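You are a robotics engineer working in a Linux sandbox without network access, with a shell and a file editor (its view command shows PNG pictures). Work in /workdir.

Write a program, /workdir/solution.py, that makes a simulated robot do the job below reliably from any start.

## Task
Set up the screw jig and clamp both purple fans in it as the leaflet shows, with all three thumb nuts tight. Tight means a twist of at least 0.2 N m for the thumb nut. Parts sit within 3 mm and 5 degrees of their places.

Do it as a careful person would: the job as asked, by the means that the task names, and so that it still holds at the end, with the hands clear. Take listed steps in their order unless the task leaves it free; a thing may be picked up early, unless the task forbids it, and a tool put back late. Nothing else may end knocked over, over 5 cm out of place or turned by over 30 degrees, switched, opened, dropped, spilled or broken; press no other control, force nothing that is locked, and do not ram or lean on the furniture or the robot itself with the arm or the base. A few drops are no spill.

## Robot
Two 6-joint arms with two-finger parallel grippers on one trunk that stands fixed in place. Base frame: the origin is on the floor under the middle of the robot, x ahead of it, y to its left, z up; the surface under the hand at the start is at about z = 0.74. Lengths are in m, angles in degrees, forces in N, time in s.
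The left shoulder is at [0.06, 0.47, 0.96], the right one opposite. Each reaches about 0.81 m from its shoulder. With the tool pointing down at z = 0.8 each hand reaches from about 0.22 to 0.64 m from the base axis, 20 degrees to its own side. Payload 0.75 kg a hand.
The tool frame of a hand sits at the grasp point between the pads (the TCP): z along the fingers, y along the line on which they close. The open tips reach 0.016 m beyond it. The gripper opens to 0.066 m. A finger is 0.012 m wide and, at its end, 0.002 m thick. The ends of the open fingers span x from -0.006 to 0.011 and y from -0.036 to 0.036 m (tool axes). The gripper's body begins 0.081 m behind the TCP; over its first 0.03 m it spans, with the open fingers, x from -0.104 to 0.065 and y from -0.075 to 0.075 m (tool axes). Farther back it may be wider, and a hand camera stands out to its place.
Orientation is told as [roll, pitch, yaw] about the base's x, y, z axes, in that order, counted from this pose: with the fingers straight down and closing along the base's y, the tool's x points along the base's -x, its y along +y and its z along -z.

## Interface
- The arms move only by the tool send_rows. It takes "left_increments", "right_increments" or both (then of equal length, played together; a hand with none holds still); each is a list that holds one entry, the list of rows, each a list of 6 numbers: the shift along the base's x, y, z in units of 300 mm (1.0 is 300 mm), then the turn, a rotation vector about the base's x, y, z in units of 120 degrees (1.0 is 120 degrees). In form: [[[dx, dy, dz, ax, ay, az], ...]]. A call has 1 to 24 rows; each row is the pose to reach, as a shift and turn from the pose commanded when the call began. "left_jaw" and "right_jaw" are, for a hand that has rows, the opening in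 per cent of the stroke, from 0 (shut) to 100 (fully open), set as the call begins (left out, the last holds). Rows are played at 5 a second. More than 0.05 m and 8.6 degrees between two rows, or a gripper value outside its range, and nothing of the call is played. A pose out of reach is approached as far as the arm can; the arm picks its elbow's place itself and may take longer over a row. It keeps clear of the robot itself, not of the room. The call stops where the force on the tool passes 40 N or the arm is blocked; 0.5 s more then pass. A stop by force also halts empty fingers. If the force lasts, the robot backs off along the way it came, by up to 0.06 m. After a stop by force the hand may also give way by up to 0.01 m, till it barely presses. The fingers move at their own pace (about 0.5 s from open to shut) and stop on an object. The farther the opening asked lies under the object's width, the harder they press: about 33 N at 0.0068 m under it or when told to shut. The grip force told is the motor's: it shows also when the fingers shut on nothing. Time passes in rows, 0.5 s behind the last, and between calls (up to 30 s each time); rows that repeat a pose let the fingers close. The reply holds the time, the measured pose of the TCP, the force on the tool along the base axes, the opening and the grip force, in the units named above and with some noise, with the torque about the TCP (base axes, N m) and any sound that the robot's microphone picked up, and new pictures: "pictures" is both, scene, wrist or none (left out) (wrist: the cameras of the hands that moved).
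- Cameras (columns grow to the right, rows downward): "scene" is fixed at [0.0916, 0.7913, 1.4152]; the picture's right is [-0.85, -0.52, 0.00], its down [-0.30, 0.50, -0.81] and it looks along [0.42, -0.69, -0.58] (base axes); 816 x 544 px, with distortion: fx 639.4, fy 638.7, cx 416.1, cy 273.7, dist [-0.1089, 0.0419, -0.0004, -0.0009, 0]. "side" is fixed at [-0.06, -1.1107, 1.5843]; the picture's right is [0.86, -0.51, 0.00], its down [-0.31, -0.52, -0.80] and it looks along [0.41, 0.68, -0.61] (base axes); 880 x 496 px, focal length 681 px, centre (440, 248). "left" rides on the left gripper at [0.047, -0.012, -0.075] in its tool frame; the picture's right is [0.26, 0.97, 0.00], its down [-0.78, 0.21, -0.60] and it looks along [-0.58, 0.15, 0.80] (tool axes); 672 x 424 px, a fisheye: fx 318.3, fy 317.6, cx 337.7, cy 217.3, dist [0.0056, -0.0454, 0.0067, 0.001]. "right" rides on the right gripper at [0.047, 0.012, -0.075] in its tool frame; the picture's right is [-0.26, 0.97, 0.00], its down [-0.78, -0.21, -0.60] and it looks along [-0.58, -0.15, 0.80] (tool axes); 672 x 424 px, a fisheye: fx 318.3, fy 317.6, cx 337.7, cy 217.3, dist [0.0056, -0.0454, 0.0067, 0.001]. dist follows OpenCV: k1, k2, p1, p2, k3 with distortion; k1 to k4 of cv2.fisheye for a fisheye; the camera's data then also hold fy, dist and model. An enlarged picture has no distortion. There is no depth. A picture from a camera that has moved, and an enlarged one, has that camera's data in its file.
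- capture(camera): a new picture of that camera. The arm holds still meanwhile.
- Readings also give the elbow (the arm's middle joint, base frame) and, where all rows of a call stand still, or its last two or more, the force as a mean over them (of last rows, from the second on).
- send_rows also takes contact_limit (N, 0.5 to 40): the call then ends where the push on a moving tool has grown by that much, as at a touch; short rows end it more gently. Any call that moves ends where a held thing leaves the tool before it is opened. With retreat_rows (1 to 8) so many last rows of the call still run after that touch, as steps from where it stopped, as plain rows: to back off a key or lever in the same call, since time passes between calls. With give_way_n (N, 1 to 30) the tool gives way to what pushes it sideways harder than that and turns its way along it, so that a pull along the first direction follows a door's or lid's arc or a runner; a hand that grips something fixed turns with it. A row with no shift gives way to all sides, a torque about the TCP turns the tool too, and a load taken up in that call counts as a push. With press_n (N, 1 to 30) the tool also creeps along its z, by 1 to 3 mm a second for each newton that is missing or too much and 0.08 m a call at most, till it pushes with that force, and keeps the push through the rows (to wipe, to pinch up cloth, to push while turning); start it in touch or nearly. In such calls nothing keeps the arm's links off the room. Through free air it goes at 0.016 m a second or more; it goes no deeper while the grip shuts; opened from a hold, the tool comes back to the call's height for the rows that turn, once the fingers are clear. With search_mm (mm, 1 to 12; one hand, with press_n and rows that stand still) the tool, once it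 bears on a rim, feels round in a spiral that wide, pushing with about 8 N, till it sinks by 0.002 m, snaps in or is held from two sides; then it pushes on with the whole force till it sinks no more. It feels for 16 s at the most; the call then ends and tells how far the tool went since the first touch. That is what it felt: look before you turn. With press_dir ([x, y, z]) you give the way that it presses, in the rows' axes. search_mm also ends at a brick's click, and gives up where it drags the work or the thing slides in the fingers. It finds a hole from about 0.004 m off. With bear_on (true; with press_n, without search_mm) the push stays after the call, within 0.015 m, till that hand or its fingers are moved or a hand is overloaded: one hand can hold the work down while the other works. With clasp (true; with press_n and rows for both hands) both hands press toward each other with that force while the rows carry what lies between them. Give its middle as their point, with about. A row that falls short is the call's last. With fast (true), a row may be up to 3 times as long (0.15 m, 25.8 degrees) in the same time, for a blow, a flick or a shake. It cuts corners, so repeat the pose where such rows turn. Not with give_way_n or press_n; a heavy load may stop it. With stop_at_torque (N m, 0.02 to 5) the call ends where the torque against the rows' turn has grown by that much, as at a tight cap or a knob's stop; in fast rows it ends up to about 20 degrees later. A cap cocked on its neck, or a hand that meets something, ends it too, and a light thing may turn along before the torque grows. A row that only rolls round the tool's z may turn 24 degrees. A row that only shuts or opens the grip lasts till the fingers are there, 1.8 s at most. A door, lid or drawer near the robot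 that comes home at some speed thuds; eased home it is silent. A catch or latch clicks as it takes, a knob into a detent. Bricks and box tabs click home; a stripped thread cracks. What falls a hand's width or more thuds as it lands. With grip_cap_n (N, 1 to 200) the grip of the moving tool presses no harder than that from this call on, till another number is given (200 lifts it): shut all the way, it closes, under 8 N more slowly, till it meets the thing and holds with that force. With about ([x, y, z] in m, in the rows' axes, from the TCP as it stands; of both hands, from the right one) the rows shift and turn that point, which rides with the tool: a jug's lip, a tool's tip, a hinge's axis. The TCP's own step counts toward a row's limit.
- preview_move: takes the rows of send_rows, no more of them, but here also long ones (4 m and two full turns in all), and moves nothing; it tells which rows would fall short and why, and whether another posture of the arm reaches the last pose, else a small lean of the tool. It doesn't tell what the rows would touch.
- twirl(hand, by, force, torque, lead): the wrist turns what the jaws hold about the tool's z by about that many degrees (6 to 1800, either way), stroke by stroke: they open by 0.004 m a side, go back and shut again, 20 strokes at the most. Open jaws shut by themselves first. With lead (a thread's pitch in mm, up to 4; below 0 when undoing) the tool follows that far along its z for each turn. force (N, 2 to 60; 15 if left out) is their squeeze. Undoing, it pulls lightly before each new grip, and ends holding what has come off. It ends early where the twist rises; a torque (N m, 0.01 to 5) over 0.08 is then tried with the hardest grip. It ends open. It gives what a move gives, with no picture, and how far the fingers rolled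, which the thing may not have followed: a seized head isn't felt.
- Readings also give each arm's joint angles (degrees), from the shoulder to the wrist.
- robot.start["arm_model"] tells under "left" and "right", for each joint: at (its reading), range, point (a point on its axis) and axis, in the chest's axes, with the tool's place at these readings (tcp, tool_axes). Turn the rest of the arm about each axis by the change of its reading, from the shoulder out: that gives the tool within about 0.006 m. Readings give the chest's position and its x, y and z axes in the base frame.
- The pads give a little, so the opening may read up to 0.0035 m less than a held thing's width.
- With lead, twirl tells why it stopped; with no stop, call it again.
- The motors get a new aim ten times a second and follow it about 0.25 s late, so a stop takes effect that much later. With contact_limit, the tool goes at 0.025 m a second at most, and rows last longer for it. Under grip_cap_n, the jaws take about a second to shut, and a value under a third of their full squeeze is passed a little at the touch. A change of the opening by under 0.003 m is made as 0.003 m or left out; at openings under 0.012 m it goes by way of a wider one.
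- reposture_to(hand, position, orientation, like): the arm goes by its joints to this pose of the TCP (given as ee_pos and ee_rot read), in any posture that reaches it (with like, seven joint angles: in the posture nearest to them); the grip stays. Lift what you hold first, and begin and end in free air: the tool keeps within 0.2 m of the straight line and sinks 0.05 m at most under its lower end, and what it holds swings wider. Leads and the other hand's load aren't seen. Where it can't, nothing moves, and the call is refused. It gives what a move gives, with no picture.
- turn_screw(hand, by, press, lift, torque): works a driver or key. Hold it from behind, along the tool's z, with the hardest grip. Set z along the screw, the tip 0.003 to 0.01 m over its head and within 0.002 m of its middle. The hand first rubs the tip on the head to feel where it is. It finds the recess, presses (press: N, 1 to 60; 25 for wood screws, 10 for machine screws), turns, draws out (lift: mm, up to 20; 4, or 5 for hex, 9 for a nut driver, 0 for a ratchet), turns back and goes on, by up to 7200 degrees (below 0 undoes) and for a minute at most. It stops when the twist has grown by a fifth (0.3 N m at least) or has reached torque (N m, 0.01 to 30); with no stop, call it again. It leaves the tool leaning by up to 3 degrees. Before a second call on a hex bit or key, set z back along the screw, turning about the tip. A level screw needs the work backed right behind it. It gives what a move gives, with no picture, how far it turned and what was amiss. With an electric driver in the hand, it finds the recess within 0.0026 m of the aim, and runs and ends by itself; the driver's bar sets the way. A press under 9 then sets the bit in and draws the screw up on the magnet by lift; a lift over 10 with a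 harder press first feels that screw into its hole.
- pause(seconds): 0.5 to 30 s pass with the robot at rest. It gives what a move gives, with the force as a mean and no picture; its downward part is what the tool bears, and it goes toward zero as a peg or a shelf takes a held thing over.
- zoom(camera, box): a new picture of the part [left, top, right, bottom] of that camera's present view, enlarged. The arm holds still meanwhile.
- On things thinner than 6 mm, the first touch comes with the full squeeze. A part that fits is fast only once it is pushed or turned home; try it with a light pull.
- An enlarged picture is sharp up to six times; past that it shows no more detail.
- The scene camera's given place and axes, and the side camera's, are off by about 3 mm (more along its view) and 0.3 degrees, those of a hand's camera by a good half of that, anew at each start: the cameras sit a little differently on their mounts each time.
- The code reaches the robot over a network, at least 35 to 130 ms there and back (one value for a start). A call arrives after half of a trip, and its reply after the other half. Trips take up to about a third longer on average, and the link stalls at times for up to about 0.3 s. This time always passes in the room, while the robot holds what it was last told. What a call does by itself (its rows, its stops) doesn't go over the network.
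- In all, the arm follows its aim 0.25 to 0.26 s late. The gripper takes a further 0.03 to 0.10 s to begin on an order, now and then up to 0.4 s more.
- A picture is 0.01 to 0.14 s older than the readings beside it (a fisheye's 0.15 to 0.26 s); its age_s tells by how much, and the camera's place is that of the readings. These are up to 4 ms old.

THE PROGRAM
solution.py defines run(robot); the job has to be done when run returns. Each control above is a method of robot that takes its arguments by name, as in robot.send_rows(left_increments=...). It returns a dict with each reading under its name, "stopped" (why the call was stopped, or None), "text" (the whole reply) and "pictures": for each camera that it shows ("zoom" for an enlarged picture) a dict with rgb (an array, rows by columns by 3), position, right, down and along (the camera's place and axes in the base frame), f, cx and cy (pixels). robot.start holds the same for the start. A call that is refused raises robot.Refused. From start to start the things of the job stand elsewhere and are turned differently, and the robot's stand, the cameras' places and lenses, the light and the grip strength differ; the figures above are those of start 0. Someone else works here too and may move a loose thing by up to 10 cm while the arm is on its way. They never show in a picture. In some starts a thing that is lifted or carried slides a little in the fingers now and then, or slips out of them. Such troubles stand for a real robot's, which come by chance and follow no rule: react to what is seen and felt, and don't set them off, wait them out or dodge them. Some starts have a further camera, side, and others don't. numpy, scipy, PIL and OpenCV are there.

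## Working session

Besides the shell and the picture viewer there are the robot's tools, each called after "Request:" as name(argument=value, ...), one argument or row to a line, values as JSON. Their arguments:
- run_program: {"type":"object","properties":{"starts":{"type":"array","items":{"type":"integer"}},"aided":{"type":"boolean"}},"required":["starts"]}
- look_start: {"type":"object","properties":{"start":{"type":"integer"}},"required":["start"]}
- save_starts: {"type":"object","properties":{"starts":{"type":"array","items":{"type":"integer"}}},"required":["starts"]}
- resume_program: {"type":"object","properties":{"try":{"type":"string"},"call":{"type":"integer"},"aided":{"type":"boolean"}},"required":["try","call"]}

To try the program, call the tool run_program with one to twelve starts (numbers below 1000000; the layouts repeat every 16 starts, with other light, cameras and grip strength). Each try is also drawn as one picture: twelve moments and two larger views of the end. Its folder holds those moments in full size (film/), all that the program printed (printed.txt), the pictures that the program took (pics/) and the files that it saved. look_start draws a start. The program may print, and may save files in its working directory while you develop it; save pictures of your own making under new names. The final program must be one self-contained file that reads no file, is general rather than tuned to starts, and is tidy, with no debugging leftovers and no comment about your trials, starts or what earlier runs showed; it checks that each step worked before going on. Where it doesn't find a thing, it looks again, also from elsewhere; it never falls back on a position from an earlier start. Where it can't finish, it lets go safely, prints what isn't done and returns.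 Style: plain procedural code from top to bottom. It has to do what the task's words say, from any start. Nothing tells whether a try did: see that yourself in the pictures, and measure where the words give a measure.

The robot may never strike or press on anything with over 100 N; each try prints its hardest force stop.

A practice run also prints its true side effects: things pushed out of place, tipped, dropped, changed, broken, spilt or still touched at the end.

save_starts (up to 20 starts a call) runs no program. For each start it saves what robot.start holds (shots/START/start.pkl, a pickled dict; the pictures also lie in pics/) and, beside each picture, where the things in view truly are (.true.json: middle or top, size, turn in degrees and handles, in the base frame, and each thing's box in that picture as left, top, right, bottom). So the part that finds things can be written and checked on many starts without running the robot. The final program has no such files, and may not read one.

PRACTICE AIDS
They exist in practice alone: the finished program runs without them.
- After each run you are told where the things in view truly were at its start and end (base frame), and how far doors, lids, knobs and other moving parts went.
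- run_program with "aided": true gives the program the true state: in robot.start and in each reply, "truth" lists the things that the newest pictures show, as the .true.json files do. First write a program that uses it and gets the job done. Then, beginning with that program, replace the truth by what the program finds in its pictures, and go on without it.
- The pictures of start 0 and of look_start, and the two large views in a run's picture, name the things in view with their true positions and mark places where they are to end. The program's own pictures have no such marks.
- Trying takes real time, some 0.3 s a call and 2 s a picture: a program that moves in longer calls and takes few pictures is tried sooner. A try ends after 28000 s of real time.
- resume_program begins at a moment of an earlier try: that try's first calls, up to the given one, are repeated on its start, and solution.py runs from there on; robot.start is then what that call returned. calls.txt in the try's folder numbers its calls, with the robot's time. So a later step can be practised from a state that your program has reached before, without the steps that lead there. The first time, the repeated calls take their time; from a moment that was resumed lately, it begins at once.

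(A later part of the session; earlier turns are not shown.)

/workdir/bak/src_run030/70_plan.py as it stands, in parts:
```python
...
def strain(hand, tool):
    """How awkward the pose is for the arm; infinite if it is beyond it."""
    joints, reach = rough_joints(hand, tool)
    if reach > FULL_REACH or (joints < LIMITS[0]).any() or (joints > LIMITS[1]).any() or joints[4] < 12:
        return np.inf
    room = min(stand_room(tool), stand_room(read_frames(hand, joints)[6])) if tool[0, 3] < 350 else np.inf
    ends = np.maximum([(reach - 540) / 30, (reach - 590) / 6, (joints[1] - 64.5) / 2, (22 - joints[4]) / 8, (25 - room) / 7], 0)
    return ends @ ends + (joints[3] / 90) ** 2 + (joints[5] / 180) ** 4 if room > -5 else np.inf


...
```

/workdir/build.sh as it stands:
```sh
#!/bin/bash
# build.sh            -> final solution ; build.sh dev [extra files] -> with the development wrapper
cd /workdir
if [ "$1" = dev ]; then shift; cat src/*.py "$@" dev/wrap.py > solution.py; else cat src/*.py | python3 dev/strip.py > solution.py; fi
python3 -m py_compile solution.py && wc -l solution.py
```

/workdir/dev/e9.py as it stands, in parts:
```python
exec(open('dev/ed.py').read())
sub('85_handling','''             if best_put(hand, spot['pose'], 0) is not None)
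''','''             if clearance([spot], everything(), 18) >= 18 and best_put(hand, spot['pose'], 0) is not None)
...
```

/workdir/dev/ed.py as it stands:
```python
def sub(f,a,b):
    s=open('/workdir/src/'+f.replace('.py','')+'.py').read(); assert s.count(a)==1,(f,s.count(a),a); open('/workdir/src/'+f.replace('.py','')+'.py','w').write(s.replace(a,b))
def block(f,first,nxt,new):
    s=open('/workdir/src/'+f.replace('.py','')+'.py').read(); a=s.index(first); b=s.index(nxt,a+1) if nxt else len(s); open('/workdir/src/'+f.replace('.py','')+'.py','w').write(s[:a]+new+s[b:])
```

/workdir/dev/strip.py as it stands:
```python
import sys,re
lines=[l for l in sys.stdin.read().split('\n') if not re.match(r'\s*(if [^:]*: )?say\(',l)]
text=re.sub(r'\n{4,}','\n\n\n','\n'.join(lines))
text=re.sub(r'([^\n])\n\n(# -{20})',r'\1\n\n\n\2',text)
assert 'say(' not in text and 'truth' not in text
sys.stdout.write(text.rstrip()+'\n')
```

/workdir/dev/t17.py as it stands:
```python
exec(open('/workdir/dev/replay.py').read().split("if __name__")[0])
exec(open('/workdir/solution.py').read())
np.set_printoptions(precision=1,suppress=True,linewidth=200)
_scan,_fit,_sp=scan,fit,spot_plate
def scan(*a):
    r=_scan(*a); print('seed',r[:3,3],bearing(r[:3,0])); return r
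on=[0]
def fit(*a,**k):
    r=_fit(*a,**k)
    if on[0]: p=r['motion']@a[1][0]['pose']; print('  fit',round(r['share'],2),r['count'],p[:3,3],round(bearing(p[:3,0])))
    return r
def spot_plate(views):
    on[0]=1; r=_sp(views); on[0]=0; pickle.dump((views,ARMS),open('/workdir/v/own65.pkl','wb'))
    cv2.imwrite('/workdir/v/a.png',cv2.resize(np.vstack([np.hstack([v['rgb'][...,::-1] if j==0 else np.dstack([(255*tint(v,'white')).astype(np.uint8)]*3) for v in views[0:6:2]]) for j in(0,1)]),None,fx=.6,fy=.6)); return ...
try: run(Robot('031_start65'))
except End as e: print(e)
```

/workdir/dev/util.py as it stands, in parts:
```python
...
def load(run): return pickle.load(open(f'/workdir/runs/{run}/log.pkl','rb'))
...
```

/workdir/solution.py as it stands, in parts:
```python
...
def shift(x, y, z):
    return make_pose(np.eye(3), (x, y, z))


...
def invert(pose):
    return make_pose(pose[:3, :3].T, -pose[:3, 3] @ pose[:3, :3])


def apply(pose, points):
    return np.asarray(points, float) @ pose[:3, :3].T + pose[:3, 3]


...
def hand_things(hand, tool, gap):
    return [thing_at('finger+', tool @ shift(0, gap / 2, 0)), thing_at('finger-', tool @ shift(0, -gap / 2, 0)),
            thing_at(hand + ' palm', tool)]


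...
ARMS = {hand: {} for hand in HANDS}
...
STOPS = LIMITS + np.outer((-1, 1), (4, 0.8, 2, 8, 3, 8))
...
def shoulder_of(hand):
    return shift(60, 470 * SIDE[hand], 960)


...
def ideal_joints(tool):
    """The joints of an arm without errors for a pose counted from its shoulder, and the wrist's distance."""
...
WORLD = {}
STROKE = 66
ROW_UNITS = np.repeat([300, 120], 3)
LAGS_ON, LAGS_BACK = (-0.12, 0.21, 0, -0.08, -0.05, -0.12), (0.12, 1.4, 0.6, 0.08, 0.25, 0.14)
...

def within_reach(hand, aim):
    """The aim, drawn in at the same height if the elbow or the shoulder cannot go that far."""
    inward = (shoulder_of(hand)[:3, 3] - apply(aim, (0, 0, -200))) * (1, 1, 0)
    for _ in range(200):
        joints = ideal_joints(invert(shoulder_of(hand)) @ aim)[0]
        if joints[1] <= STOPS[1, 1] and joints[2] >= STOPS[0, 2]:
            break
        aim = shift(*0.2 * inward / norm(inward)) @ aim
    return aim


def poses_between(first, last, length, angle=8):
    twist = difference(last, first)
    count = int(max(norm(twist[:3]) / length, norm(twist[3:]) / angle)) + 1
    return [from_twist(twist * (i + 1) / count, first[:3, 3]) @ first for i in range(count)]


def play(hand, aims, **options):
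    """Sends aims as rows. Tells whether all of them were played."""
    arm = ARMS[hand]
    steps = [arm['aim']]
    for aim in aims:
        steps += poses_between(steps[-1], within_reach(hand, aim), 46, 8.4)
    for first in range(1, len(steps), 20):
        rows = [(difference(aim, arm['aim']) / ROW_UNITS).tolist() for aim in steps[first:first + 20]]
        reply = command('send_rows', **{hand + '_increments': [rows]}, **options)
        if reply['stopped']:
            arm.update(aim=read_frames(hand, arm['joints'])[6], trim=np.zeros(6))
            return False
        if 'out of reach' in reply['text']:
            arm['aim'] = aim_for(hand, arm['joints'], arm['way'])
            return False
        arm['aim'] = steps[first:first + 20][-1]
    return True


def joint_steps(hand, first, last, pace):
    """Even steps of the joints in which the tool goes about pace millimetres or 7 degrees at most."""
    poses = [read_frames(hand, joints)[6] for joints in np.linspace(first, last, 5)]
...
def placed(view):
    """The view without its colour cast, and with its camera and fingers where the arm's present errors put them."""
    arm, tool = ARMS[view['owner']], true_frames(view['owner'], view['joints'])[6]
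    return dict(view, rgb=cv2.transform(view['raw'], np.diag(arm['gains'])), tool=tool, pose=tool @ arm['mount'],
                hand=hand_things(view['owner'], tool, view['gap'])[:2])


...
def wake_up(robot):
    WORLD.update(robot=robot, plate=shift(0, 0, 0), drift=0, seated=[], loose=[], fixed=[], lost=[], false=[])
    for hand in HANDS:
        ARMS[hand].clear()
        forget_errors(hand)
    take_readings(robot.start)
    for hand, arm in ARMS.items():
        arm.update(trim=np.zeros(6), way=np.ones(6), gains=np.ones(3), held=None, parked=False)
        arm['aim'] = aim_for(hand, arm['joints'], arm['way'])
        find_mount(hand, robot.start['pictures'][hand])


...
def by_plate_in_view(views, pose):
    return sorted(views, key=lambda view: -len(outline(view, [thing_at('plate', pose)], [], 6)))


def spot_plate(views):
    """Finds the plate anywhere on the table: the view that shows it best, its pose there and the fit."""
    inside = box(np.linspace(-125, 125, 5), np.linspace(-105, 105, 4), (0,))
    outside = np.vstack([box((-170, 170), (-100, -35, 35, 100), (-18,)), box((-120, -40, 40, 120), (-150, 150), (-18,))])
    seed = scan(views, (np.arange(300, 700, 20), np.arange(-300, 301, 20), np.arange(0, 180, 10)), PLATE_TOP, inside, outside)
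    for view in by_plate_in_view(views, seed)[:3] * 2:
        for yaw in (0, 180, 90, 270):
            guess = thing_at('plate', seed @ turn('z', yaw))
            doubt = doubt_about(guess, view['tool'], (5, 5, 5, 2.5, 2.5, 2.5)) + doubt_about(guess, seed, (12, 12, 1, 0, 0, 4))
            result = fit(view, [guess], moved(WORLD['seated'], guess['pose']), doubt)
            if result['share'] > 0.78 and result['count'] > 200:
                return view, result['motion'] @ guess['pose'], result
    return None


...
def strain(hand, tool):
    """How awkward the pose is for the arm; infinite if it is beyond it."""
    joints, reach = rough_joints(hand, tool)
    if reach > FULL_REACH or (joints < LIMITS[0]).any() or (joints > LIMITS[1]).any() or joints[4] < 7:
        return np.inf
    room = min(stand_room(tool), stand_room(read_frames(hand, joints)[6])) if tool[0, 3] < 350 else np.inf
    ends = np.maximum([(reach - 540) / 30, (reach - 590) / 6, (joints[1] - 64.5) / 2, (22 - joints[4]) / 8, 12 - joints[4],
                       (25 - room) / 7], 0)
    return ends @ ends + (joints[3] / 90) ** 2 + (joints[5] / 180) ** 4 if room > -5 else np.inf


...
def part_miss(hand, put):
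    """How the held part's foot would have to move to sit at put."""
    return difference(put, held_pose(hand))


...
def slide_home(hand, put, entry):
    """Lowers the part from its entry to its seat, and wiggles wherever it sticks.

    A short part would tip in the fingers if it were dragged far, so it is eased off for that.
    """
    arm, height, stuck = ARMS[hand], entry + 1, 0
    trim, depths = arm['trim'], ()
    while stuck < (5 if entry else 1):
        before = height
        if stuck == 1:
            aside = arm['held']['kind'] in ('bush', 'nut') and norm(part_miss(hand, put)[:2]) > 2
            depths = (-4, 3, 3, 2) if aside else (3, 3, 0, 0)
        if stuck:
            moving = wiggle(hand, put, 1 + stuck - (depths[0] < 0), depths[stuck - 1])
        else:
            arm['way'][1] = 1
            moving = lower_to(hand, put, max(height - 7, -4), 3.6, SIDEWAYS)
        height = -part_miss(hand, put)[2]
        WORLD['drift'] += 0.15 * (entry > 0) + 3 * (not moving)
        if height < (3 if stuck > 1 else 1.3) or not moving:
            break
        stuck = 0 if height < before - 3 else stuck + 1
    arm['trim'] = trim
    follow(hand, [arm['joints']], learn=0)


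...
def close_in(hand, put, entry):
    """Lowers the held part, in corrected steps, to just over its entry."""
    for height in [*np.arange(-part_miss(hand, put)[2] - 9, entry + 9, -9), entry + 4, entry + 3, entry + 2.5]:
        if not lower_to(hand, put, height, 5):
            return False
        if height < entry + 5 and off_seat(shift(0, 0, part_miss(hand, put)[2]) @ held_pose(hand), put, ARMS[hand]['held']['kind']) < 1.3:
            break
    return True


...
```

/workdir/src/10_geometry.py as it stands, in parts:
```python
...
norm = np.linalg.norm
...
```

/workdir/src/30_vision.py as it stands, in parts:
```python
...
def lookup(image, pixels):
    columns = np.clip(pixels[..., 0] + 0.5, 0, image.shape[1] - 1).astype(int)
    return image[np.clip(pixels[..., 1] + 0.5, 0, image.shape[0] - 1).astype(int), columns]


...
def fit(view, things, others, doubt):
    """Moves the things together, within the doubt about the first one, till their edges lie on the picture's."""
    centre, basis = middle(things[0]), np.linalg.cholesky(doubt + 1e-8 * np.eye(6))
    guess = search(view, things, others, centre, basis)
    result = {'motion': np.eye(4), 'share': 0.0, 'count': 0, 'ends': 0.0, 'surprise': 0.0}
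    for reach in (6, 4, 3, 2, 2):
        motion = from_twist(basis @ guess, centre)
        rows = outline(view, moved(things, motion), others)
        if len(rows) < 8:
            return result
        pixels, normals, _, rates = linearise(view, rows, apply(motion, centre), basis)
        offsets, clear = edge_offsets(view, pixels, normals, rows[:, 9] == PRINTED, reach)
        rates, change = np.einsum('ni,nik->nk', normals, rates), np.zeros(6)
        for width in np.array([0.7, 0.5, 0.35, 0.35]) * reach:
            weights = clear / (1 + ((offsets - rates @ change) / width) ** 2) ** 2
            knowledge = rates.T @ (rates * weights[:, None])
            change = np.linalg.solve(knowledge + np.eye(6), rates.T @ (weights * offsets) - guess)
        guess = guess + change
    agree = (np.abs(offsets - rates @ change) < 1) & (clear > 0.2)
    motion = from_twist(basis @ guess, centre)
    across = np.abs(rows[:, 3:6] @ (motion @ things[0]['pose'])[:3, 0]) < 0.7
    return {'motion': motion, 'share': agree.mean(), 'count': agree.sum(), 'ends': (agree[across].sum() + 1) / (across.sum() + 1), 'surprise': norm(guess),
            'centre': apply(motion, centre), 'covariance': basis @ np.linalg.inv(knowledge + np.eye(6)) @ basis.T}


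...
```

View /workdir/v/a.png

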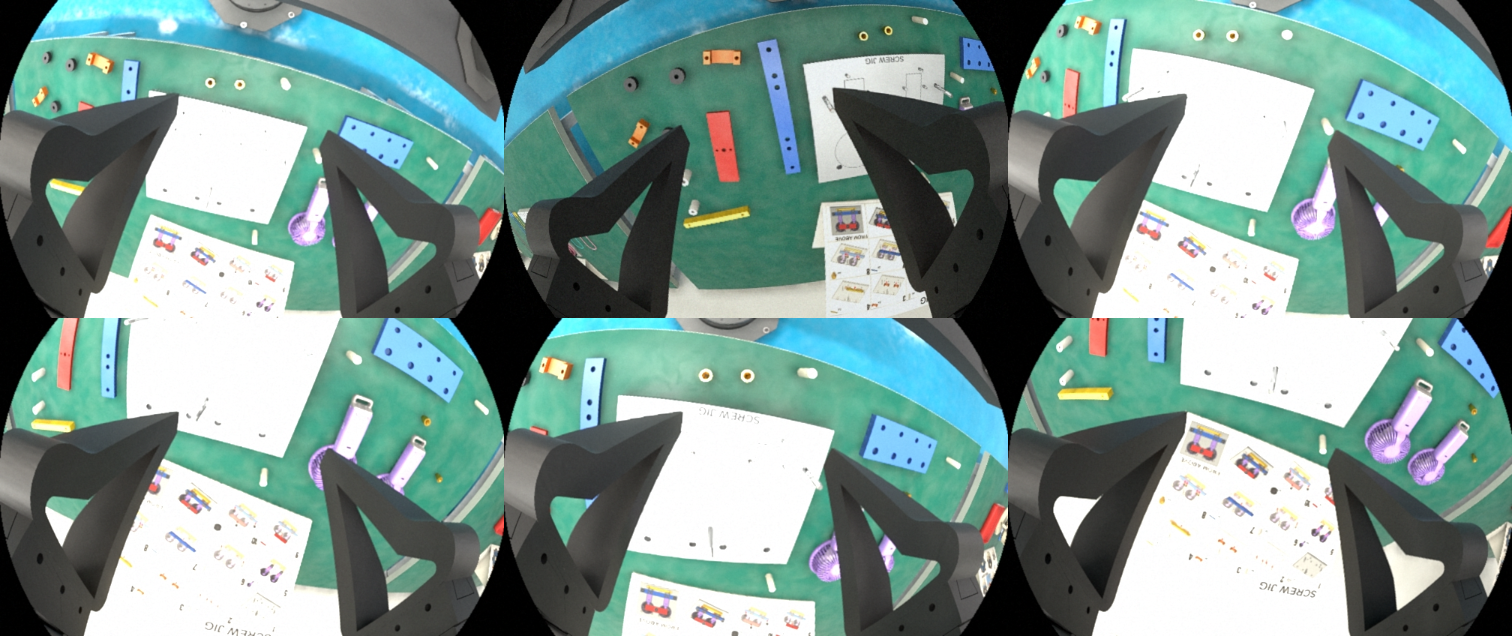

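```bash
cd /workdir && sed -n '526,590p' runs/031_start68/log.txt | cut -c1-130; python3 - <<'E'
import pickle,numpy as np
np.set_printoptions(precision=1,suppress=True,linewidth=200)
f=open('runs/031_start68/rec.pkl','rb')
for n in range(600):
    name,kw,d=pickle.load(f)
    if n>=564 and name=='send_rows' and 'left_increments' in kw:
        t=' | '.join(l for l in d['text'].split('\n') if not l.startswith(('left','right','chest','clock')))[:150]
        print(n,len(kw['left_increments'][0]),np.array(kw['left_increments'][0][-1][:3])*300,np.array(d['left_ee_pos'])*1000,d['left_joint angles'],t)
E
```

```text
[542 924] MARK bridge
[542 924]   plan right 1.5 True [ -1.1   0.   19.1   0.  -30.    0. ] [ 466.3 -200.1  740. ] [510.6 -64.2 790.5] False
[542 924]   way right [-0.7, 0.0]
[545 928]   locate 1.0 238 1.66 0.39 [-2.3  1.5  0.4  0.   0.1  0. ]
[547 932]   settle [ 1.4  0.2  0.3 -0.1  0.  -0.1]
[548 934]   settle [ 1.3  0.6 -0.1 -0.1  0.1  0. ]
[549 935]   gripped 29.5 [ 0.6  0.4 -0.4 -0.2  0.1  0. ]
[551 936]   held 1.0 314 [-1.3 -0.2  1.6  0.2 -0.2 -0.1] 1.0
[551 936]   way right [0.0]
[553 939]   lock right 0.85 271 0.77 0.67 [-0.6  0.3 -0.1 -0.  -0.1 -0. ]
[553 939]   held 0.97 305 [-0.  -0.1  0.3 -0.  -0.1  0. ] 1.0
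[554 940]   near [ -0.1   0.4 -27.    0.4  -0.4  -0.1]
[555 942]   slide 0 [ -1.8  -2.4 -24.1  -0.3   0.3   0. ] [1.9 1.8 6.2]
[556 946]   slide 1 [ -2.3  -2.  -24.   -0.4   1.2  -0.5] [0.5 2.  8.3]
[557 950]   slide 2 [ 0.3  0.9 -9.7 -0.4  0.7 -0. ] [ 3.   0.9 -2.8]
[558 951]   slide 0 [ 0.2  0.8 -9.7 -0.4  0.7 -0. ] [5.1 4.  1.7]
[559 955]   slide 1 [ 0.1  0.7 -6.8 -0.3  0.9  0.1] [-0.7  0.1  7.1]
[560 959]   slide 2 [ 0.2  0.8  0.1 -0.4  0.7 -0. ] [ 4.1  0.8 -1.8]
[562 960]   held 0.99 305 [-0.2  0.1 -0.3 -0.1  0.8  0.1] 0.95
[562 960]   home True [ 0.1  0.6 -0.7 -0.4 -0.2  0. ] 1.39
[566 964]   lock right 0.83 318 0.4 1.1 [ 0.3 -0.1  0.1 -0.   0.  -0.1]
[566 964]   check bridge 0.99 243 0.91 0.96
[566 964] MARK bush
[566 964]   plan left 6.55 False [ 3.4  0.  27.5  0.   0.   0. ] [558.1 453.3 740. ] [330.  20. 740.] False
[566 964]   way right [0.0]
[567 972]   way left [0.0]
[570 976]   locate 0.79 54 1.48 1.0 [-1.  -0.   0.1  0.   0.   0. ]
[572 980]   settle [-21.7  19.8   2.5   2.3  -0.2  -0.2]
[573 982]   settle [-22.3  19.6   2.6   2.4  -0.1  -0.2]
[574 983]   settle [-22.1  19.1   2.1   2.3   0.1  -0. ]
[575 985]   settle [-22.3  19.3   1.7   2.3   0.   -0. ]
[576 986] MARK bush
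[576 986]   plan left 6.55 False [ 3.4  0.  27.5  0.   0.   0. ] [307.8 282.1 740. ] [330.  20. 740.] False
[576 986]   way left [0.0]
[579 994]   locate 0.9 62 1.48 1.0 [ 3.6 -1.9  0.4 -0.  -0.1 -0. ]
[581 997]   settle [-24.2  20.3  -3.    1.3  -0.6  -0.1]
[582 999]   settle [-14.9  11.2   3.6   0.3  -0.9  -0.1]
[583 1000]   settle [-15.3  11.9   2.9   0.4  -0.7  -0.1]
[584 1001]   settle [-15.6  12.1   2.5   0.3  -0.7  -0.1]
[585 1003] MARK bush
[585 1003]   plan left 9.6 False [  2.    0.   28.7   0.  -10.    0. ] [557.1 453.2 740. ] [400.  20. 758.] False
[585 1003]   way left [0.0]
[588 1014]   locate 0.88 70 1.5 1.0 [-0.1 -0.5  0.3  0.  -0.   0. ]
[590 1017]   settle [-15.4  11.2  -1.9   1.6   0.6   0.2]
[591 1018]   settle [-7.   2.9  2.4  1.  -0.1 -0.2]
[592 1019]   settle [-6.8  2.9  2.4  1.  -0.1 -0.2]
[593 1020]   settle [-6.6  2.8  2.   1.  -0.1 -0.3]
[594 1022]   settle [-7.4  0.9 -0.8  0.4  0.3 -0.1]
[595 1023]   settle [-2.2  0.4  2.1  0.3 -0.1 -0.1]
[596 1024]   settle [-1.9  1.1  1.9  0.3 -0.1 -0.1]
[597 1025]   settle [-1.8  1.2  1.9  0.3 -0.1 -0.1]
[598 1026]   gripped 13.7 [-1.7  1.6  1.8  0.2 -0.1  0.1]
[600 1028]   held 0.86 87 [ 0.5  0.2 -1.5 -0.2 -0.4  0. ] 0.87
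[600 1028]   way left [-14.8, 0.0]
[603 1034]   lock left 0.93 359 1.25 0.33 [ 0.5  1.1 -0.2 -0.1 -0.1  0. ]
[603 1034]   held 0.86 87 [-0.1  0.1  0.5 -0.1  0.4  0. ] 0.82
[604 1036]   near [ 3.3 -3.4  0.1 -1.1 -1.   0. ]
[605 1037]   near [ 1.  -2.  -0.6 -0.8 -0.4  0. ]
[606 1038]   near [ 1.1 -1.7 -0.9 -0.7 -0.4  0. ]
[607 1039]   slide 0 [ 1.1 -0.5  0.9 -0.5 -0.3  0. ] [-3.   3.8  3.8]
[609 1040]   held 0.93 95 [ 0.   0.1  0.1 -0.   0.2  0. ] 0.91
[609 1040]   home True [ 1.  -0.5  0.9 -0.7 -0.5  0. ] 0.97
[613 1044]   locate 0.98 96 1.62 1.0 [-0.8  0.8 -0.8  0.  -0.   0. ]
[613 1044] MARK bush
[613 1044]   plan right 3.49 True [ -1.1   0.   29.6   0.  -30.    0. ] [399.2  20.8 758. ] [582.6 -71.7 791. ] False
568 14 [ 320.   -25.6 -194.1] [584.9 436.7 822.1] [2.0, 42.6, 0.0, 70.9, 4.8, 65.5, -6.3] 
569 1 [0. 0. 0.] [585.4 436.7 822.1] [2.0, 42.6, 0.0, 70.8, 4.8, 65.5, -6.3] 
571 1 [0. 0. 0.] [586.4 436.4 822.5] [2.0, 42.7, 0.0, 70.6, 4.8, 65.5, -6.3] 
572 9 [ -6.8  10.  -14.9] [576.7 443.8 790. ] [1.9, 44.0, 0.0, 74.9, 3.0, 60.2, -5.9] 
573 5 [-0.  0. -0.] [577.5 444.1 789.6] [1.8, 44.1, 0.0, 74.7, 3.1, 60.2, -6.0] 
574 5 [-0.  0. -0.] [577.3 444.6 790.1] [1.8, 44.0, 0.0, 74.9, 3.0, 60.0, -6.1] 
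575 5 [-0.  0. -0.] [577.4 444.3 790.5] [1.8, 44.0, 0.0, 74.8, 3.0, 60.1, -6.1] 
576 5 [ 23.9 -19.4  33.3] [601.4 428.7 827.5] [2.7, 44.8, 0.0, 65.5, 5.0, 67.5, -5.7] 
577 12 [-278.7 -163.9  -15.6] [328.8 266.1 821.9] [36.2, 13.2, 0.0, 123.1, 2.6, 42.7, -6.0] 
578 1 [0. 0. 0.] [328.2 265.7 821.8] [36.4, 13.2, 0.0, 123.1, 2.3, 42.7, -5.7] 
580 1 [0. 0. 0.] [328.  265.8 821.8] [36.5, 13.1, 0.0, 123.2, 2.1, 42.7, -5.4] 
581 7 [  1.5  -0.3 -36.6] [332.6 262.5 796.3] [36.3, 17.5, 0.0, 123.2, 2.8, 37.8, -6.3] 
582 4 [-5.1  5.8  4.7] [323.2 271.6 789.7] [36.4, 17.3, 0.0, 125.6, 1.8, 36.4, -5.5] 
583 3 [-0.  0. -0.] [323.7 270.8 790.2] [36.4, 17.3, 0.0, 125.5, 1.7, 36.4, -5.4] 
584 3 [-0.  0. -0.] [324.  270.6 790.6] [36.4, 17.2, 0.0, 125.4, 1.7, 36.5, -5.4] 
585 7 [ 25.9 -21.5  33.2] [344.6 251.8 817.9] [36.2, 17.0, 0.0, 118.0, 3.3, 44.6, -6.7] 
586 13 [221.8 199.3  -2.3] [566.8 444.9 824.5] [2.3, 33.0, 0.0, 88.9, 1.8, 46.7, 6.6] 
587 1 [-0.  0.  0.] [567.3 445.2 824.5] [2.3, 33.0, 0.0, 88.9, 1.5, 46.6, 6.9] 
589 1 [-0.  0.  0.] [567.2 444.3 824.7] [2.3, 33.0, 0.0, 88.9, 2.0, 46.6, 6.7] 
590 7 [ -7.3   7.9 -32.8] [566.  452.5 796.4] [1.7, 35.8, 0.0, 90.3, 0.9, 42.3, 6.6] 
591 3 [-2.7  7.9 15.5] [557.5 460.7 792. ] [1.0, 35.2, 0.0, 92.2, 0.1, 41.6, 6.8] 
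592 2 [-0.  0. -0.] [557.3 460.7 792.1] [1.0, 35.2, 0.0, 92.3, 0.1, 41.6, 6.8] 
593 2 [-0.  0. -0.] [557.2 460.8 792.2] [1.0, 35.2, 0.0, 92.3, 0.1, 41.6, 6.8] 
594 5 [ -2.3   0.4 -41.4] [560.7 462.9 770.6] [1.0, 38.1, 0.0, 92.0, -0.8, 38.7, 7.2] 
595 2 [ 0.6  0.5 16.5] [555.4 463.4 767.8] [1.0, 37.8, 0.0, 93.1, -0.9, 38.2, 7.3] 
596 2 [-0.  -2.1 -0. ] [555.2 462.5 767.9] [1.1, 37.8, 0.0, 93.2, -0.9, 38.1, 7.4] 
597 2 [-0.  0. -0.] [555.1 462.4 768. ] [1.1, 37.8, 0.0, 93.2, -0.9, 38.1, 7.4] 
598 1 [ 0.  0. -0.] [555.  462.3 768. ] [1.2, 37.7, 0.0, 93.3, -1.1, 38.1, 7.4] 
599 5 [ 3.7 -1.6 23.1] [554.2 460.3 785.8] [1.3, 35.6, 0.0, 92.9, -0.6, 41.0, 6.7] 
```

```bash
cd /workdir && cat > dev/t20.py <<'E'
exec(open('/workdir/dev/replay.py').read().split("if __name__")[0])
import glob
np.set_printoptions(precision=1,suppress=True,linewidth=220)
first=None
for f in sorted(glob.glob('runs/031_start68/snap_*')):
    W,A,n,c=pickle.load(open(f,'rb'))
    if 240<n<620: print(n,A['left']['trim'][:3],A['right']['trim'][:3])
f=open('runs/031_start68/rec.pkl','rb'); pos=None; cmd=np.zeros(3); last=None
for n in range(600):
    name,kw,d=pickle.load(f)
    if n==0: cmd=np.array(d['left_ee_pos'])*1000
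    if name=='send_rows' and 'left_increments' in kw:
        cmd=cmd+np.array(kw['left_increments'][0][-1][:3])*300; off=cmd-np.array(d['left_ee_pos'])*1000
        t=' | '.join(l for l in d['text'].split('\n') if not l.startswith(('left','right','chest','clock')))[:200]
        if last is not None and np.linalg.norm(off-last)>14 or t.strip(' |'): print(n,len(kw['left_increments'][0]),off,np.array(d['left_ee_pos'])*1000,d['left_joint angles'],t)
        last=off
E
python3 dev/t20.py | cut -c1-330 | head -70
```

```text
252 [ 1.   0.  -5.4] [-1.5 -0.2 -6.2]
267 [ 0.8  0.7 -6.6] [-1.5 -0.2 -6.2]
310 [ 42.1 -40.2  22.5] [-1.5 -0.2 -6.2]
356 [ 80.1 -91.5  27.3] [-1.5 -0.2 -6.2]
379 [ 80.1 -91.5  27.3] [ 1.4  1.  -2.2]
402 [ 80.1 -91.5  27.3] [-0.6  1.5 -1.4]
453 [ 83.3 -87.8  25.3] [-0.6  1.5 -1.4]
478 [ 83.3 -87.8  25.3] [-1.8  1.6 -5.6]
508 [ 83.3 -87.8  25.3] [ 0.   1.8 -2.6]
542 [ 83.3 -87.8  25.3] [-0.9  1.4 -4. ]
566 [ 83.3 -87.8  25.3] [ 0.4  2.8 -0.2]
576 [ 75.3 -79.8  25.7] [ 0.4  2.8 -0.2]
585 [ 75.3 -79.8  25.7] [ 0.4  2.8 -0.2]
613 [ 60.5 -70.5  26.1] [ 0.4  2.8 -0.2]
65 5 [ 3.8 -6.1 15. ] [325.4  70.  794.5] [69.4, 52.0, 0.0, 67.7, -32.8, 84.4, 132.1] 
77 7 [ 6.6 -4.8 30.3] [630.1  90.  815.4] [32.8, 54.6, 0.0, 58.8, 6.5, 25.9, -8.7] 
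79 19 [ 1.  -0.3 -6.5] [382.7 156.  829.1] [56.8, 31.9, 0.0, 95.1, -34.0, 60.9, 116.9] 
86 5 [ 4.9 -4.7 11.5] [397.7 170.5 796.1] [53.9, 35.5, 0.0, 96.1, -35.6, 56.1, 116.9] 
98 7 [ 8.9 -7.1 30.3] [556.5  97.8 809. ] [31.3, 49.3, 0.0, 66.1, 26.4, 42.8, -52.9] 
101 10 [ 5.5 -1.2  7.4] [447.7 339.3 828.5] [18.3, 18.1, 0.0, 114.2, 1.2, 36.9, -2.0] 
105 5 [ 1.5 -2.1 -7.6] [449.9 339.3 803. ] [18.2, 21.7, 0.0, 114.9, 1.3, 32.4, -1.9] 
108 5 [10.7 -4.5 11.2] [452.2 337.7 796.8] [18.5, 22.9, 0.0, 114.3, 0.6, 31.6, -1.2] 
119 5 [ 8.7 -8.7 27.4] [511.7  97.4 811.1] [39.2, 48.9, 0.0, 61.7, 1.0, 58.1, -2.3] 
121 16 [ 3.  -0.5 -1.3] [317.5 440.6 830.6] [6.4, 0.3, 0.0, 139.6, 0.3, 38.8, 0.7] 
140 5 [ 7.2 -8.6 21.9] [435.4 104.5 806.7] [44.0, 43.4, 0.0, 72.3, 0.6, 63.1, 2.7] 
141 12 [ 3.1 -4.9 -1.8] [436.1  98.2 801.4] [46.4, 49.4, 0.0, 62.2, -4.9, 73.2, -37.2] 
150 7 [ 7.5 -9.3 22.7] [434.6 100.1 806.3] [46.9, 50.1, 0.0, 60.1, -6.2, 76.8, -36.8] 
152 18 [-2.9 -0.8 -4.8] [ 248.   487.6 1020. ] [-5.0, -23.0, 0.0, 121.6, -0.4, 94.6, -4.8] 
259 5 [ 8.4 -3.8 20.4] [533.  210.1 787.6] [26.1, 62.5, 0.0, 40.1, 7.2, 91.2, -154.4] 
268 8 [ 3.3 -0.9 -4.3] [603.5 348.6 819.5] [12.1, 55.3, 0.0, 46.9, 1.3, 82.7, -165.8] 
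276 5 [12.3 -4.8 28.3] [598.1 346.7 779.1] [12.2, 58.5, 0.0, 48.7, 1.9, 79.0, -166.1] 
278 20 [ 1.1 -3.2  0.4] [322.7 358.  928. ] [20.6, 2.1, 0.0, 115.1, 3.7, 77.9, -139.5] 
290 11 [ 12.5 -15.   25.8] [420.1  33.2 839.3] [50.0, 71.4, 0.0, 11.6, 1.4, 107.2, -44.3] 
291 3 [ 16.6 -17.4  44.3] [367.8  94.6 820.8] [50.1, 44.2, 0.0, 68.9, 1.4, 79.2, -44.7] 
296 19 [  9.1 -11.2   7.4] [522.7 401.4 775. ] [7.6, 37.1, 0.0, 91.9, 2.5, 49.4, -8.3] 
306 7 [ 18.1 -12.7  40.7] [515.5 439.5 789.7] [2.0, 31.4, 0.0, 99.7, 6.2, 42.4, -18.0] 
308 8 [ 14.3 -14.8  25.4] [484.4 375.8 899.6] [14.1, 30.2, 0.0, 78.7, -3.6, 86.2, -14.4] 
320 5 [ 22.6 -15.1  44.9] [524.9 431.7 786.2] [3.5, 29.5, 0.0, 106.0, 5.9, 28.1, -16.9] 
322 20 [ 11.9 -18.   33.1] [287.7 200.8 922.4] [42.9, 3.7, 0.0, 113.8, 13.9, 61.8, -50.9] 
333 17 [11.4 -0.5 15.5] [433.4   6.  804.2] [46.3, 47.8, 0.0, 67.7, 19.8, 48.0, -64.3] 
337 2 [ 14.4 -15.3  30.8] [441.5   7.2 805.7] [45.8, 47.7, 0.0, 67.8, 19.7, 46.6, -61.9] 
339 7 [ 18.6 -20.   59.5] [440.6   9.3 838.2] [45.8, 44.6, 0.0, 67.0, 18.4, 50.7, -60.2] 
341 4 [ 13.6 -18.4  31. ] [453.8   0.3 824.3] [46.8, 56.5, 0.0, 44.7, 10.6, 69.1, -45.6] 
351 1 [12.3 -0.2 21.8] [427.   11.3 793.7] [48.5, 51.8, 0.0, 59.7, 9.9, 58.6, -49.8] 
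352 6 [ 17.3 -21.5  55.7] [427.   11.4 822.7] [48.5, 49.5, 0.0, 58.3, 9.2, 62.5, -48.9] 
354 8 [ 10.6 -14.7  44.3] [398.3  68.8 913.9] [49.3, 35.5, 0.0, 65.3, 1.7, 77.1, -10.4] 
357 16 [  8.5 -13.3  24. ] [ 273.7  457.8 1022.3] [-0.4, -18.4, 0.0, 117.4, 4.0, 93.9, 0.1] 
406 1 [ 16.  -17.6  45.2] [506.5 211.3 804.6] [29.8, 44.9, 0.0, 70.0, 0.7, 67.9, -150.1] 
409 3 [ 15.  -15.6  26.4] [521.6 209.3 792.8] [28.6, 48.9, 0.0, 64.7, 2.4, 69.2, -152.1] 
414 5 [ 21.8 -19.1  50.4] [506.2 220.4 782.5] [27.9, 47.2, 0.0, 70.4, 3.9, 66.8, -153.6] 
416 20 [ 12.8 -17.2  30.4] [455.4   1.6 820.4] [46.4, 63.0, 0.0, 32.3, 10.8, 79.5, -49.7] 
419 4 [ 14.9 -20.1  56.3] [453.8  -4.9 816.1] [47.6, 63.0, 0.0, 32.9, 8.7, 77.5, -48.6] 
430 6 [ 13.5 -18.   31.2] [451.9  -4.4 822.9] [46.6, 58.8, 0.0, 40.5, 12.6, 72.2, -51.1] 
433 2 [ 16.2 -21.1  56.2] [451.8  -7.3 815.8] [47.2, 59.4, 0.0, 40.6, 11.2, 70.8, -50.1] 
434 4 [ 12.5 -16.4  26.2] [451.8  -8.  809.8] [47.2, 59.9, 0.0, 40.8, 11.3, 70.1, -50.1] 
443 7 [ 18.1 -20.9  55.1] [426.2   9.8 821.2] [47.6, 49.5, 0.0, 59.2, 13.1, 61.5, -54.2] 
445 8 [ 12.7 -13.5  43.9] [415.5 102.8 912. ] [45.0, 33.0, 0.0, 70.1, 2.4, 75.4, -14.9] 
448 10 [ 14.7 -14.6  26.5] [475.5 139.1 916.1] [38.7, 37.8, 0.0, 60.8, -0.6, 80.3, -80.3] 
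449 1 [ 13.7 -13.8  43.4] [459.9 152.1 899.2] [38.7, 35.3, 0.0, 68.4, -0.6, 77.0, -80.3] 
454 15 [  7.5 -13.1  23.8] [ 275.3  460.8 1019.5] [-1.5, -17.6, 0.0, 117.4, 4.3, 93.8, -1.2] 
572 9 [ 19.3 -11.7  44.3] [576.7 443.8 790. ] [1.9, 44.0, 0.0, 74.9, 3.0, 60.2, -5.9] 
591 3 [ 17.9 -12.9  41.7] [557.5 460.7 792. ] [1.0, 35.2, 0.0, 92.2, 0.1, 41.6, 6.8] 
594 5 [ 12.4 -14.7  21.6] [560.7 462.9 770.6] [1.0, 38.1, 0.0, 92.0, -0.8, 38.7, 7.2] 
595 2 [ 18.3 -14.7  41. ] [555.4 463.4 767.8] [1.0, 37.8, 0.0, 93.1, -0.9, 38.2, 7.3] 
```

```bash
cd /workdir && python3 - <<'E'
exec(open('dev/ed.py').read())
# back to the better-tested wrist limit
sub('70_plan',"or joints[4] < 7:","or joints[4] < 12:")
sub('70_plan',"""(22 - joints[4]) / 8, 12 - joints[4],
                       (25 - room) / 7], 0)""","(22 - joints[4]) / 8, (25 - room) / 7], 0)")
# reach check without the bookkeeping offset
block('50_motion','def within_reach','def poses_between','''def within_reach(hand, aim):
    """The aim, drawn in at the same height if the elbow or the shoulder cannot go that far.

    A trim beyond the arm's sag only makes up for rows that fell short, so the motors do not see that part of it.
    """
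    trim = ARMS[hand]['trim'][:3]
    origin = shift(*trim * (1 - SAG / max(norm(trim), SAG))) @ shoulder_of(hand)
    inward = (origin[:3, 3] - apply(aim, (0, 0, -200))) * (1, 1, 0)
    for _ in range(200):
        joints = ideal_joints(invert(origin) @ aim)[0]
        if joints[1] <= STOPS[1, 1] and joints[2] >= STOPS[0, 2]:
            break
        aim = shift(*0.2 * inward / norm(inward)) @ aim
    return aim


''')
sub('50_motion',"STROKE = 66\n","STROKE, SAG = 66, 14\n")
# bounded sliding, and no sliding far from the seat
sub('85_handling',"""    while stuck < (5 if entry else 1):
        before = height
""","""    for _ in range(28):
        before = height
""")
sub('85_handling',"""        if height < (3 if stuck > 1 else 1.3) or not moving:
            break
        stuck = 0 if height < before - 3 else stuck + 1
""","""        home = height < (3 if stuck > 1 else 1.3)
        stuck = 0 if height < before - 3 else stuck + 1
        if home or not moving or stuck == (5 if entry else 1):
            break
""")
sub('85_handling','''to just over its entry."""''','''to just over its entry. Tells whether it got there."""''')
sub('85_handling',"""            break
    return True


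def place(""","""            break
    return not entry or norm(part_miss(hand, put)[:2]) < 12


def place(""")
# overexposed camera
sub('30_vision','''till their edges lie on the picture's."""''','''till their edges lie on the picture's.

    The share tells how many of the edges agree. Those that a dazzled camera shows as plain white hardly count.
    """''')
sub('30_vision',"""'share': 0.0, 'count': 0, 'ends': 0.0, 'surprise': 0.0}""","""'share': 0.0, 'lenient share': 0.0, 'count': 0, 'ends': 0.0, 'surprise': 0.0}""")
sub('30_vision',"""    return {'motion': motion, 'share': agree.mean(), 'count': agree.sum(), 'ends': (agree[across].sum() + 1) / (across.sum() + 1), 'surprise': norm(guess),
""","""    lenient = agree.sum() / (len(agree) - 0.9 * (~agree & (lookup(view['rgb'], pixels).min(1) > 235)).sum())
    return {'motion': motion, 'share': lenient if view.get('dazzled') else agree.mean(), 'lenient share': lenient,
            'count': agree.sum(), 'ends': (agree[across].sum() + 1) / (across.sum() + 1), 'surprise': norm(guess),
""")
sub('50_motion',"""                hand=hand_things(view['owner'], tool, view['gap'])[:2])""","""                hand=hand_things(view['owner'], tool, view['gap'])[:2], dazzled=arm['dazzled'])""")
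sub('50_motion',"held=None, parked=False)","held=None, parked=False, dazzled=False)")
sub('60_scene','''    """Finds the plate anywhere on the table: the view that shows it best, its pose there and the fit."""''',
'''    """Finds the plate anywhere on the table: the view that shows it best, its pose there and the fit.

    A camera that shows its outline but burns out the marks on it is noted as dazzled.
    """''')
sub('60_scene',"""    for view in by_plate_in_view(views, seed)[:3] * 2:
        for yaw in (0, 180, 90, 270):
""","""    tried = []
    for view in by_plate_in_view(views, seed)[:3] * 2:
        for yaw in (0, 180, 90, 270):
""")
sub('60_scene',"""            if result['share'] > 0.78 and result['count'] > 200:
                return view, result['motion'] @ guess['pose'], result
    return None
""","""            tried.append((view, result['motion'] @ guess['pose'], result))
            if result['share'] > 0.78 and result['count'] > 200 and not view['dazzled']:
                return tried[-1]
    view, _, result = best = max(tried, key=lambda attempt: attempt[2]['count'])
    if result['lenient share'] > 0.78 and result['count'] > 200:
        ARMS[view['owner']]['dazzled'] = True
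        return best
    return None
""")
E
sed -n '/^def lookup/,/^def /p' src/30_vision.py; ./build.sh && python3 dev/lint.py; cp solution.py /tmp/final_a.py
sed -i "s/print('  fit',round(r\['share'\],2)/print('  fit',round(r['share'],2),round(r['lenient share'],2)/" dev/t17.py
(python3 dev/t17.py 2>&1 | head -40 | awk 'NR<14||NR>25') & (timeout 100 python3 dev/replay.py /tmp/final_a.py 330 030_start55); wait
```

```text
def lookup(image, pixels):
    columns = np.clip(pixels[..., 0] + 0.5, 0, image.shape[1] - 1).astype(int)
    return image[np.clip(pixels[..., 1] + 0.5, 0, image.shape[0] - 1).astype(int), columns]


def tint(view, colour):
2196 solution.py
unused []
seed [520.  80. 758.] 90.0
  fit 0.35 0.84 250 [517.7  66.6 760.4] 90
  fit 0.41 0.87 276 [517.7  66.5 760.4] -90
  fit 0.25 0.56 176 [537.2  86.5 766.8] 179
  fit 0.26 0.6 186 [536.3  86.3 770.7] -1
  fit 0.3 0.81 193 [515.6  70.2 761.2] 90
  fit 0.35 0.85 216 [515.1  69.8 762.2] -90
  fit 0.29 0.67 200 [536.8  97.9 736.1] -179
  fit 0.28 0.66 193 [536.7  97.8 736.3] 1
  fit 0.3 0.78 176 [515.9  67.  756.1] 90
  fit 0.36 0.84 212 [514.5  66.5 756.6] -90
  fit 0.24 0.71 138 [507.   87.8 752. ] -179
  fit 0.26 0.77 141 [499.3  85.9 758.1] 1
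differs at 20: left_increments by 9 (before 0)
030_start55 same up to 330, worst 0 (88 s)
```

```bash
cd /workdir && cp -r src bak/src_run032 && cat > dev/x12.py <<'E'

import time as _t, calendar as _c
_T0=_c.timegm((_t.gmtime().tm_year,12,27,19,4,0)); _cmd=command
def command(control,**arguments):
    if _T0<_t.time()<_T0+1200: raise SystemError('dev stop')
    return _cmd(control,**arguments)
E
./build.sh dev dev/x12.py
OMP_NUM_THREADS=1 nohup nice python3 dev/replay.py /tmp/final_a.py 5000 031_start70 031_start72 031_start59 > /tmp/replay.txt 2>&1 &
sleep 1; python3 -c "
import time,calendar; print(calendar.timegm((time.gmtime().tm_year,12,27,19,4,0))-time.time())"
```

```text
2272 solution.py
988.8765060901642
```

Request:
run_program(
  starts=[65,84,88],
  aided=false,
)

```text
start 65: the program ran to its end; ended at 346 s after 204 calls; force stops 0; side effects: none; picture: runs/032_start65/film.png
truly, at the start (base frame, m): jig plate middle [0.495, 0.05, 0.781], turned -90.0 degrees; locating pin middle [0.357, 0.523, 0.76], turned 93.0 degrees; guide bush middle [0.548, 0.538, 0.75], turned -21.0 degrees; locating pin middle [0.418, 0.234, 0.76], turned 105.0 degrees; guide bush middle [0.455, 0.41, 0.75], turned -1.0 degrees; locating pin middle [0.305, 0.133, 0.76], turned 155.0 degrees; guide bush middle [0.334, 0.013, 0.75], turned 167.0 degrees; locating pin middle [0.671, 0.177, 0.76], turned 72.0 degrees; guide bush middle [0.326, 0.061, 0.75], turned 8.0 degrees; handle saddle middle [0.425, -0.432, 0.749], turned -53.0 degrees; purple hand fan middle [0.565, 0.289, 0.761], turned -86.0 degrees; spacer sleeve middle [0.548, -0.37, 0.756], turned -168.0 degrees; handle saddle middle [0.331, -0.219, 0.749], turned -106.0 degrees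; purple hand fan middle [0.585, 0.428, 0.761], turned -90.0 degrees; spacer sleeve middle [0.638, -0.387, 0.756], turned -147.0 degrees; tail stop middle [0.688, -0.353, 0.75], turned -83.0 degrees
truly, at the end (base frame, m): jig plate middle [0.494, 0.049, 0.781], turned -90.0 degrees; locating pin middle [0.586, 0.149, 0.766], turned 115.0 degrees; guide bush middle [0.548, 0.538, 0.75], turned -21.0 degrees; locating pin middle [0.587, 0.074, 0.766], turned -171.0 degrees; guide bush middle [0.455, 0.41, 0.75], turned -1.0 degrees; locating pin middle [0.587, -0.049, 0.766], turned 100.0 degrees; guide bush middle [0.334, 0.013, 0.75], turned 167.0 degrees; locating pin middle [0.587, 0.025, 0.766], turned 60.0 degrees; guide bush middle [0.326, 0.061, 0.75], turned 8.0 degrees; handle saddle middle [0.432, 0.111, 0.767], turned -90.0 degrees; purple hand fan middle [0.565, 0.289, 0.761], turned -86.0 degrees; spacer sleeve middle [0.548, -0.37, 0.756], turned -168.0 degrees; handle saddle middle [0.433, -0.013, 0.767], turned -90.0 degrees; purple hand fan middle [0.585, 0.428, 0.761], turned -90.0 degrees; spacer sleeve middle [0.638, -0.387, 0.756], turned -147.0 degrees; tail stop middle [0.688, -0.353, 0.75], turned -83.0 degrees
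SystemError('dev stop')

start 84: the program ran to its end; ended at 345 s after 186 calls; force stops 0; side effects: jg saddle is still touched; picture: runs/032_start84/film.png
truly, at the start (base frame, m): jig plate middle [0.528, 0.007, 0.781], turned -5.0 degrees; locating pin middle [0.311, 0.442, 0.76], turned -170.0 degrees; guide bush middle [0.511, 0.44, 0.75], turned -151.0 degrees; locating pin middle [0.452, 0.34, 0.76], turned -75.0 degrees; guide bush middle [0.438, 0.434, 0.75], turned -167.0 degrees; locating pin middle [0.402, 0.173, 0.76], turned 78.0 degrees; guide bush middle [0.551, 0.464, 0.75], turned 43.0 degrees; locating pin middle [0.331, 0.073, 0.76], turned 49.0 degrees; guide bush middle [0.306, 0.287, 0.75], turned 27.0 degrees; handle saddle middle [0.313, -0.092, 0.749], turned -129.0 degrees; purple hand fan middle [0.546, 0.212, 0.761], turned -90.0 degrees; spacer sleeve middle [0.297, -0.192, 0.756], turned 19.0 degrees; handle saddle middle [0.585, -0.453, 0.749], turned 116.0 degrees; purple hand fan middle [0.619, 0.348, 0.761], turned -88.0 degrees; spacer sleeve middle [0.631, -0.16, 0.756], turned -147.0 degrees; tail stop middle [0.392, -0.318, 0.75], turned -1.0 degrees
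truly, at the end (base frame, m): jig plate middle [0.528, 0.007, 0.781], turned -5.0 degrees; locating pin middle [0.437, 0.108, 0.766], turned 96.0 degrees; guide bush middle [0.511, 0.44, 0.75], turned -151.0 degrees; locating pin middle [0.511, 0.101, 0.766], turned -104.0 degrees; guide bush middle [0.438, 0.434, 0.75], turned -167.0 degrees; locating pin middle [0.56, 0.097, 0.766], turned -33.0 degrees; guide bush middle [0.551, 0.464, 0.75], turned 43.0 degrees; locating pin middle [0.635, 0.091, 0.766], turned -44.0 degrees; guide bush middle [0.306, 0.287, 0.75], turned 27.0 degrees; handle saddle middle [0.313, -0.092, 0.749], turned -129.0 degrees; purple hand fan middle [0.546, 0.212, 0.761], turned -90.0 degrees; spacer sleeve middle [0.297, -0.192, 0.756], turned 19.0 degrees; handle saddle middle [0.585, -0.058, 0.779], turned 175.0 degrees; purple hand fan middle [0.619, 0.348, 0.761], turned -88.0 degrees; spacer sleeve middle [0.631, -0.16, 0.756], turned -147.0 degrees; tail stop middle [0.392, -0.318, 0.75], turned -1.0 degrees
SystemError('dev stop')

start 88: the program ran to its end; ended at 333 s after 205 calls; force stops 0; side effects: jg stop is still touched; picture: runs/032_start88/film.png
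truly, at the start (base frame, m): jig plate middle [0.482, -0.092, 0.781], turned 14.0 degrees; locating pin middle [0.446, 0.298, 0.76], turned 86.0 degrees; guide bush middle [0.426, 0.126, 0.75], turned 73.0 degrees; locating pin middle [0.3, 0.122, 0.76], turned 176.0 degrees; guide bush middle [0.329, 0.334, 0.75], turned 139.0 degrees; locating pin middle [0.718, 0.139, 0.76], turned 148.0 degrees; guide bush middle [0.456, 0.266, 0.75], turned -177.0 degrees; locating pin middle [0.432, 0.089, 0.76], turned 155.0 degrees; guide bush middle [0.529, 0.391, 0.75], turned -78.0 degrees; handle saddle middle [0.372, -0.346, 0.749], turned 90.0 degrees; purple hand fan middle [0.55, 0.135, 0.761], turned -90.0 degrees; spacer sleeve middle [0.641, -0.389, 0.756], turned -109.0 degrees; handle saddle middle [0.44, -0.477, 0.749], turned -19.0 degrees; purple hand fan middle [0.635, 0.282, 0.761], turned -105.0 degrees; spacer sleeve middle [0.384, -0.525, 0.756], turned 44.0 degrees; tail stop middle [0.724, -0.563, 0.75], turned 93.0 degrees
truly, at the end (base frame, m): jig plate middle [0.482, -0.092, 0.781], turned 14.0 degrees; locating pin middle [0.437, -0.008, 0.766], turned 79.0 degrees; guide bush middle [0.426, 0.126, 0.75], turned 73.0 degrees; locating pin middle [0.484, 0.004, 0.766], turned 168.0 degrees; guide bush middle [0.329, 0.334, 0.75], turned 139.0 degrees; locating pin middle [0.364, -0.026, 0.766], turned 54.0 degrees; guide bush middle [0.456, 0.266, 0.75], turned -177.0 degrees; locating pin middle [0.557, 0.021, 0.766], turned -122.0 degrees; guide bush middle [0.529, 0.391, 0.75], turned -78.0 degrees; handle saddle middle [0.436, -0.166, 0.767], turned 13.0 degrees; purple hand fan middle [0.55, 0.135, 0.761], turned -90.0 degrees;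 spacer sleeve middle [0.641, -0.389, 0.756], turned -109.0 degrees; handle saddle middle [0.557, -0.138, 0.767], turned 14.0 degrees; purple hand fan middle [0.635, 0.282, 0.761], turned -105.0 degrees; spacer sleeve middle [0.384, -0.525, 0.756], turned 44.0 degrees; tail stop middle [0.505, -0.186, 0.775], turned -166.0 degrees
SystemError('dev stop')
```

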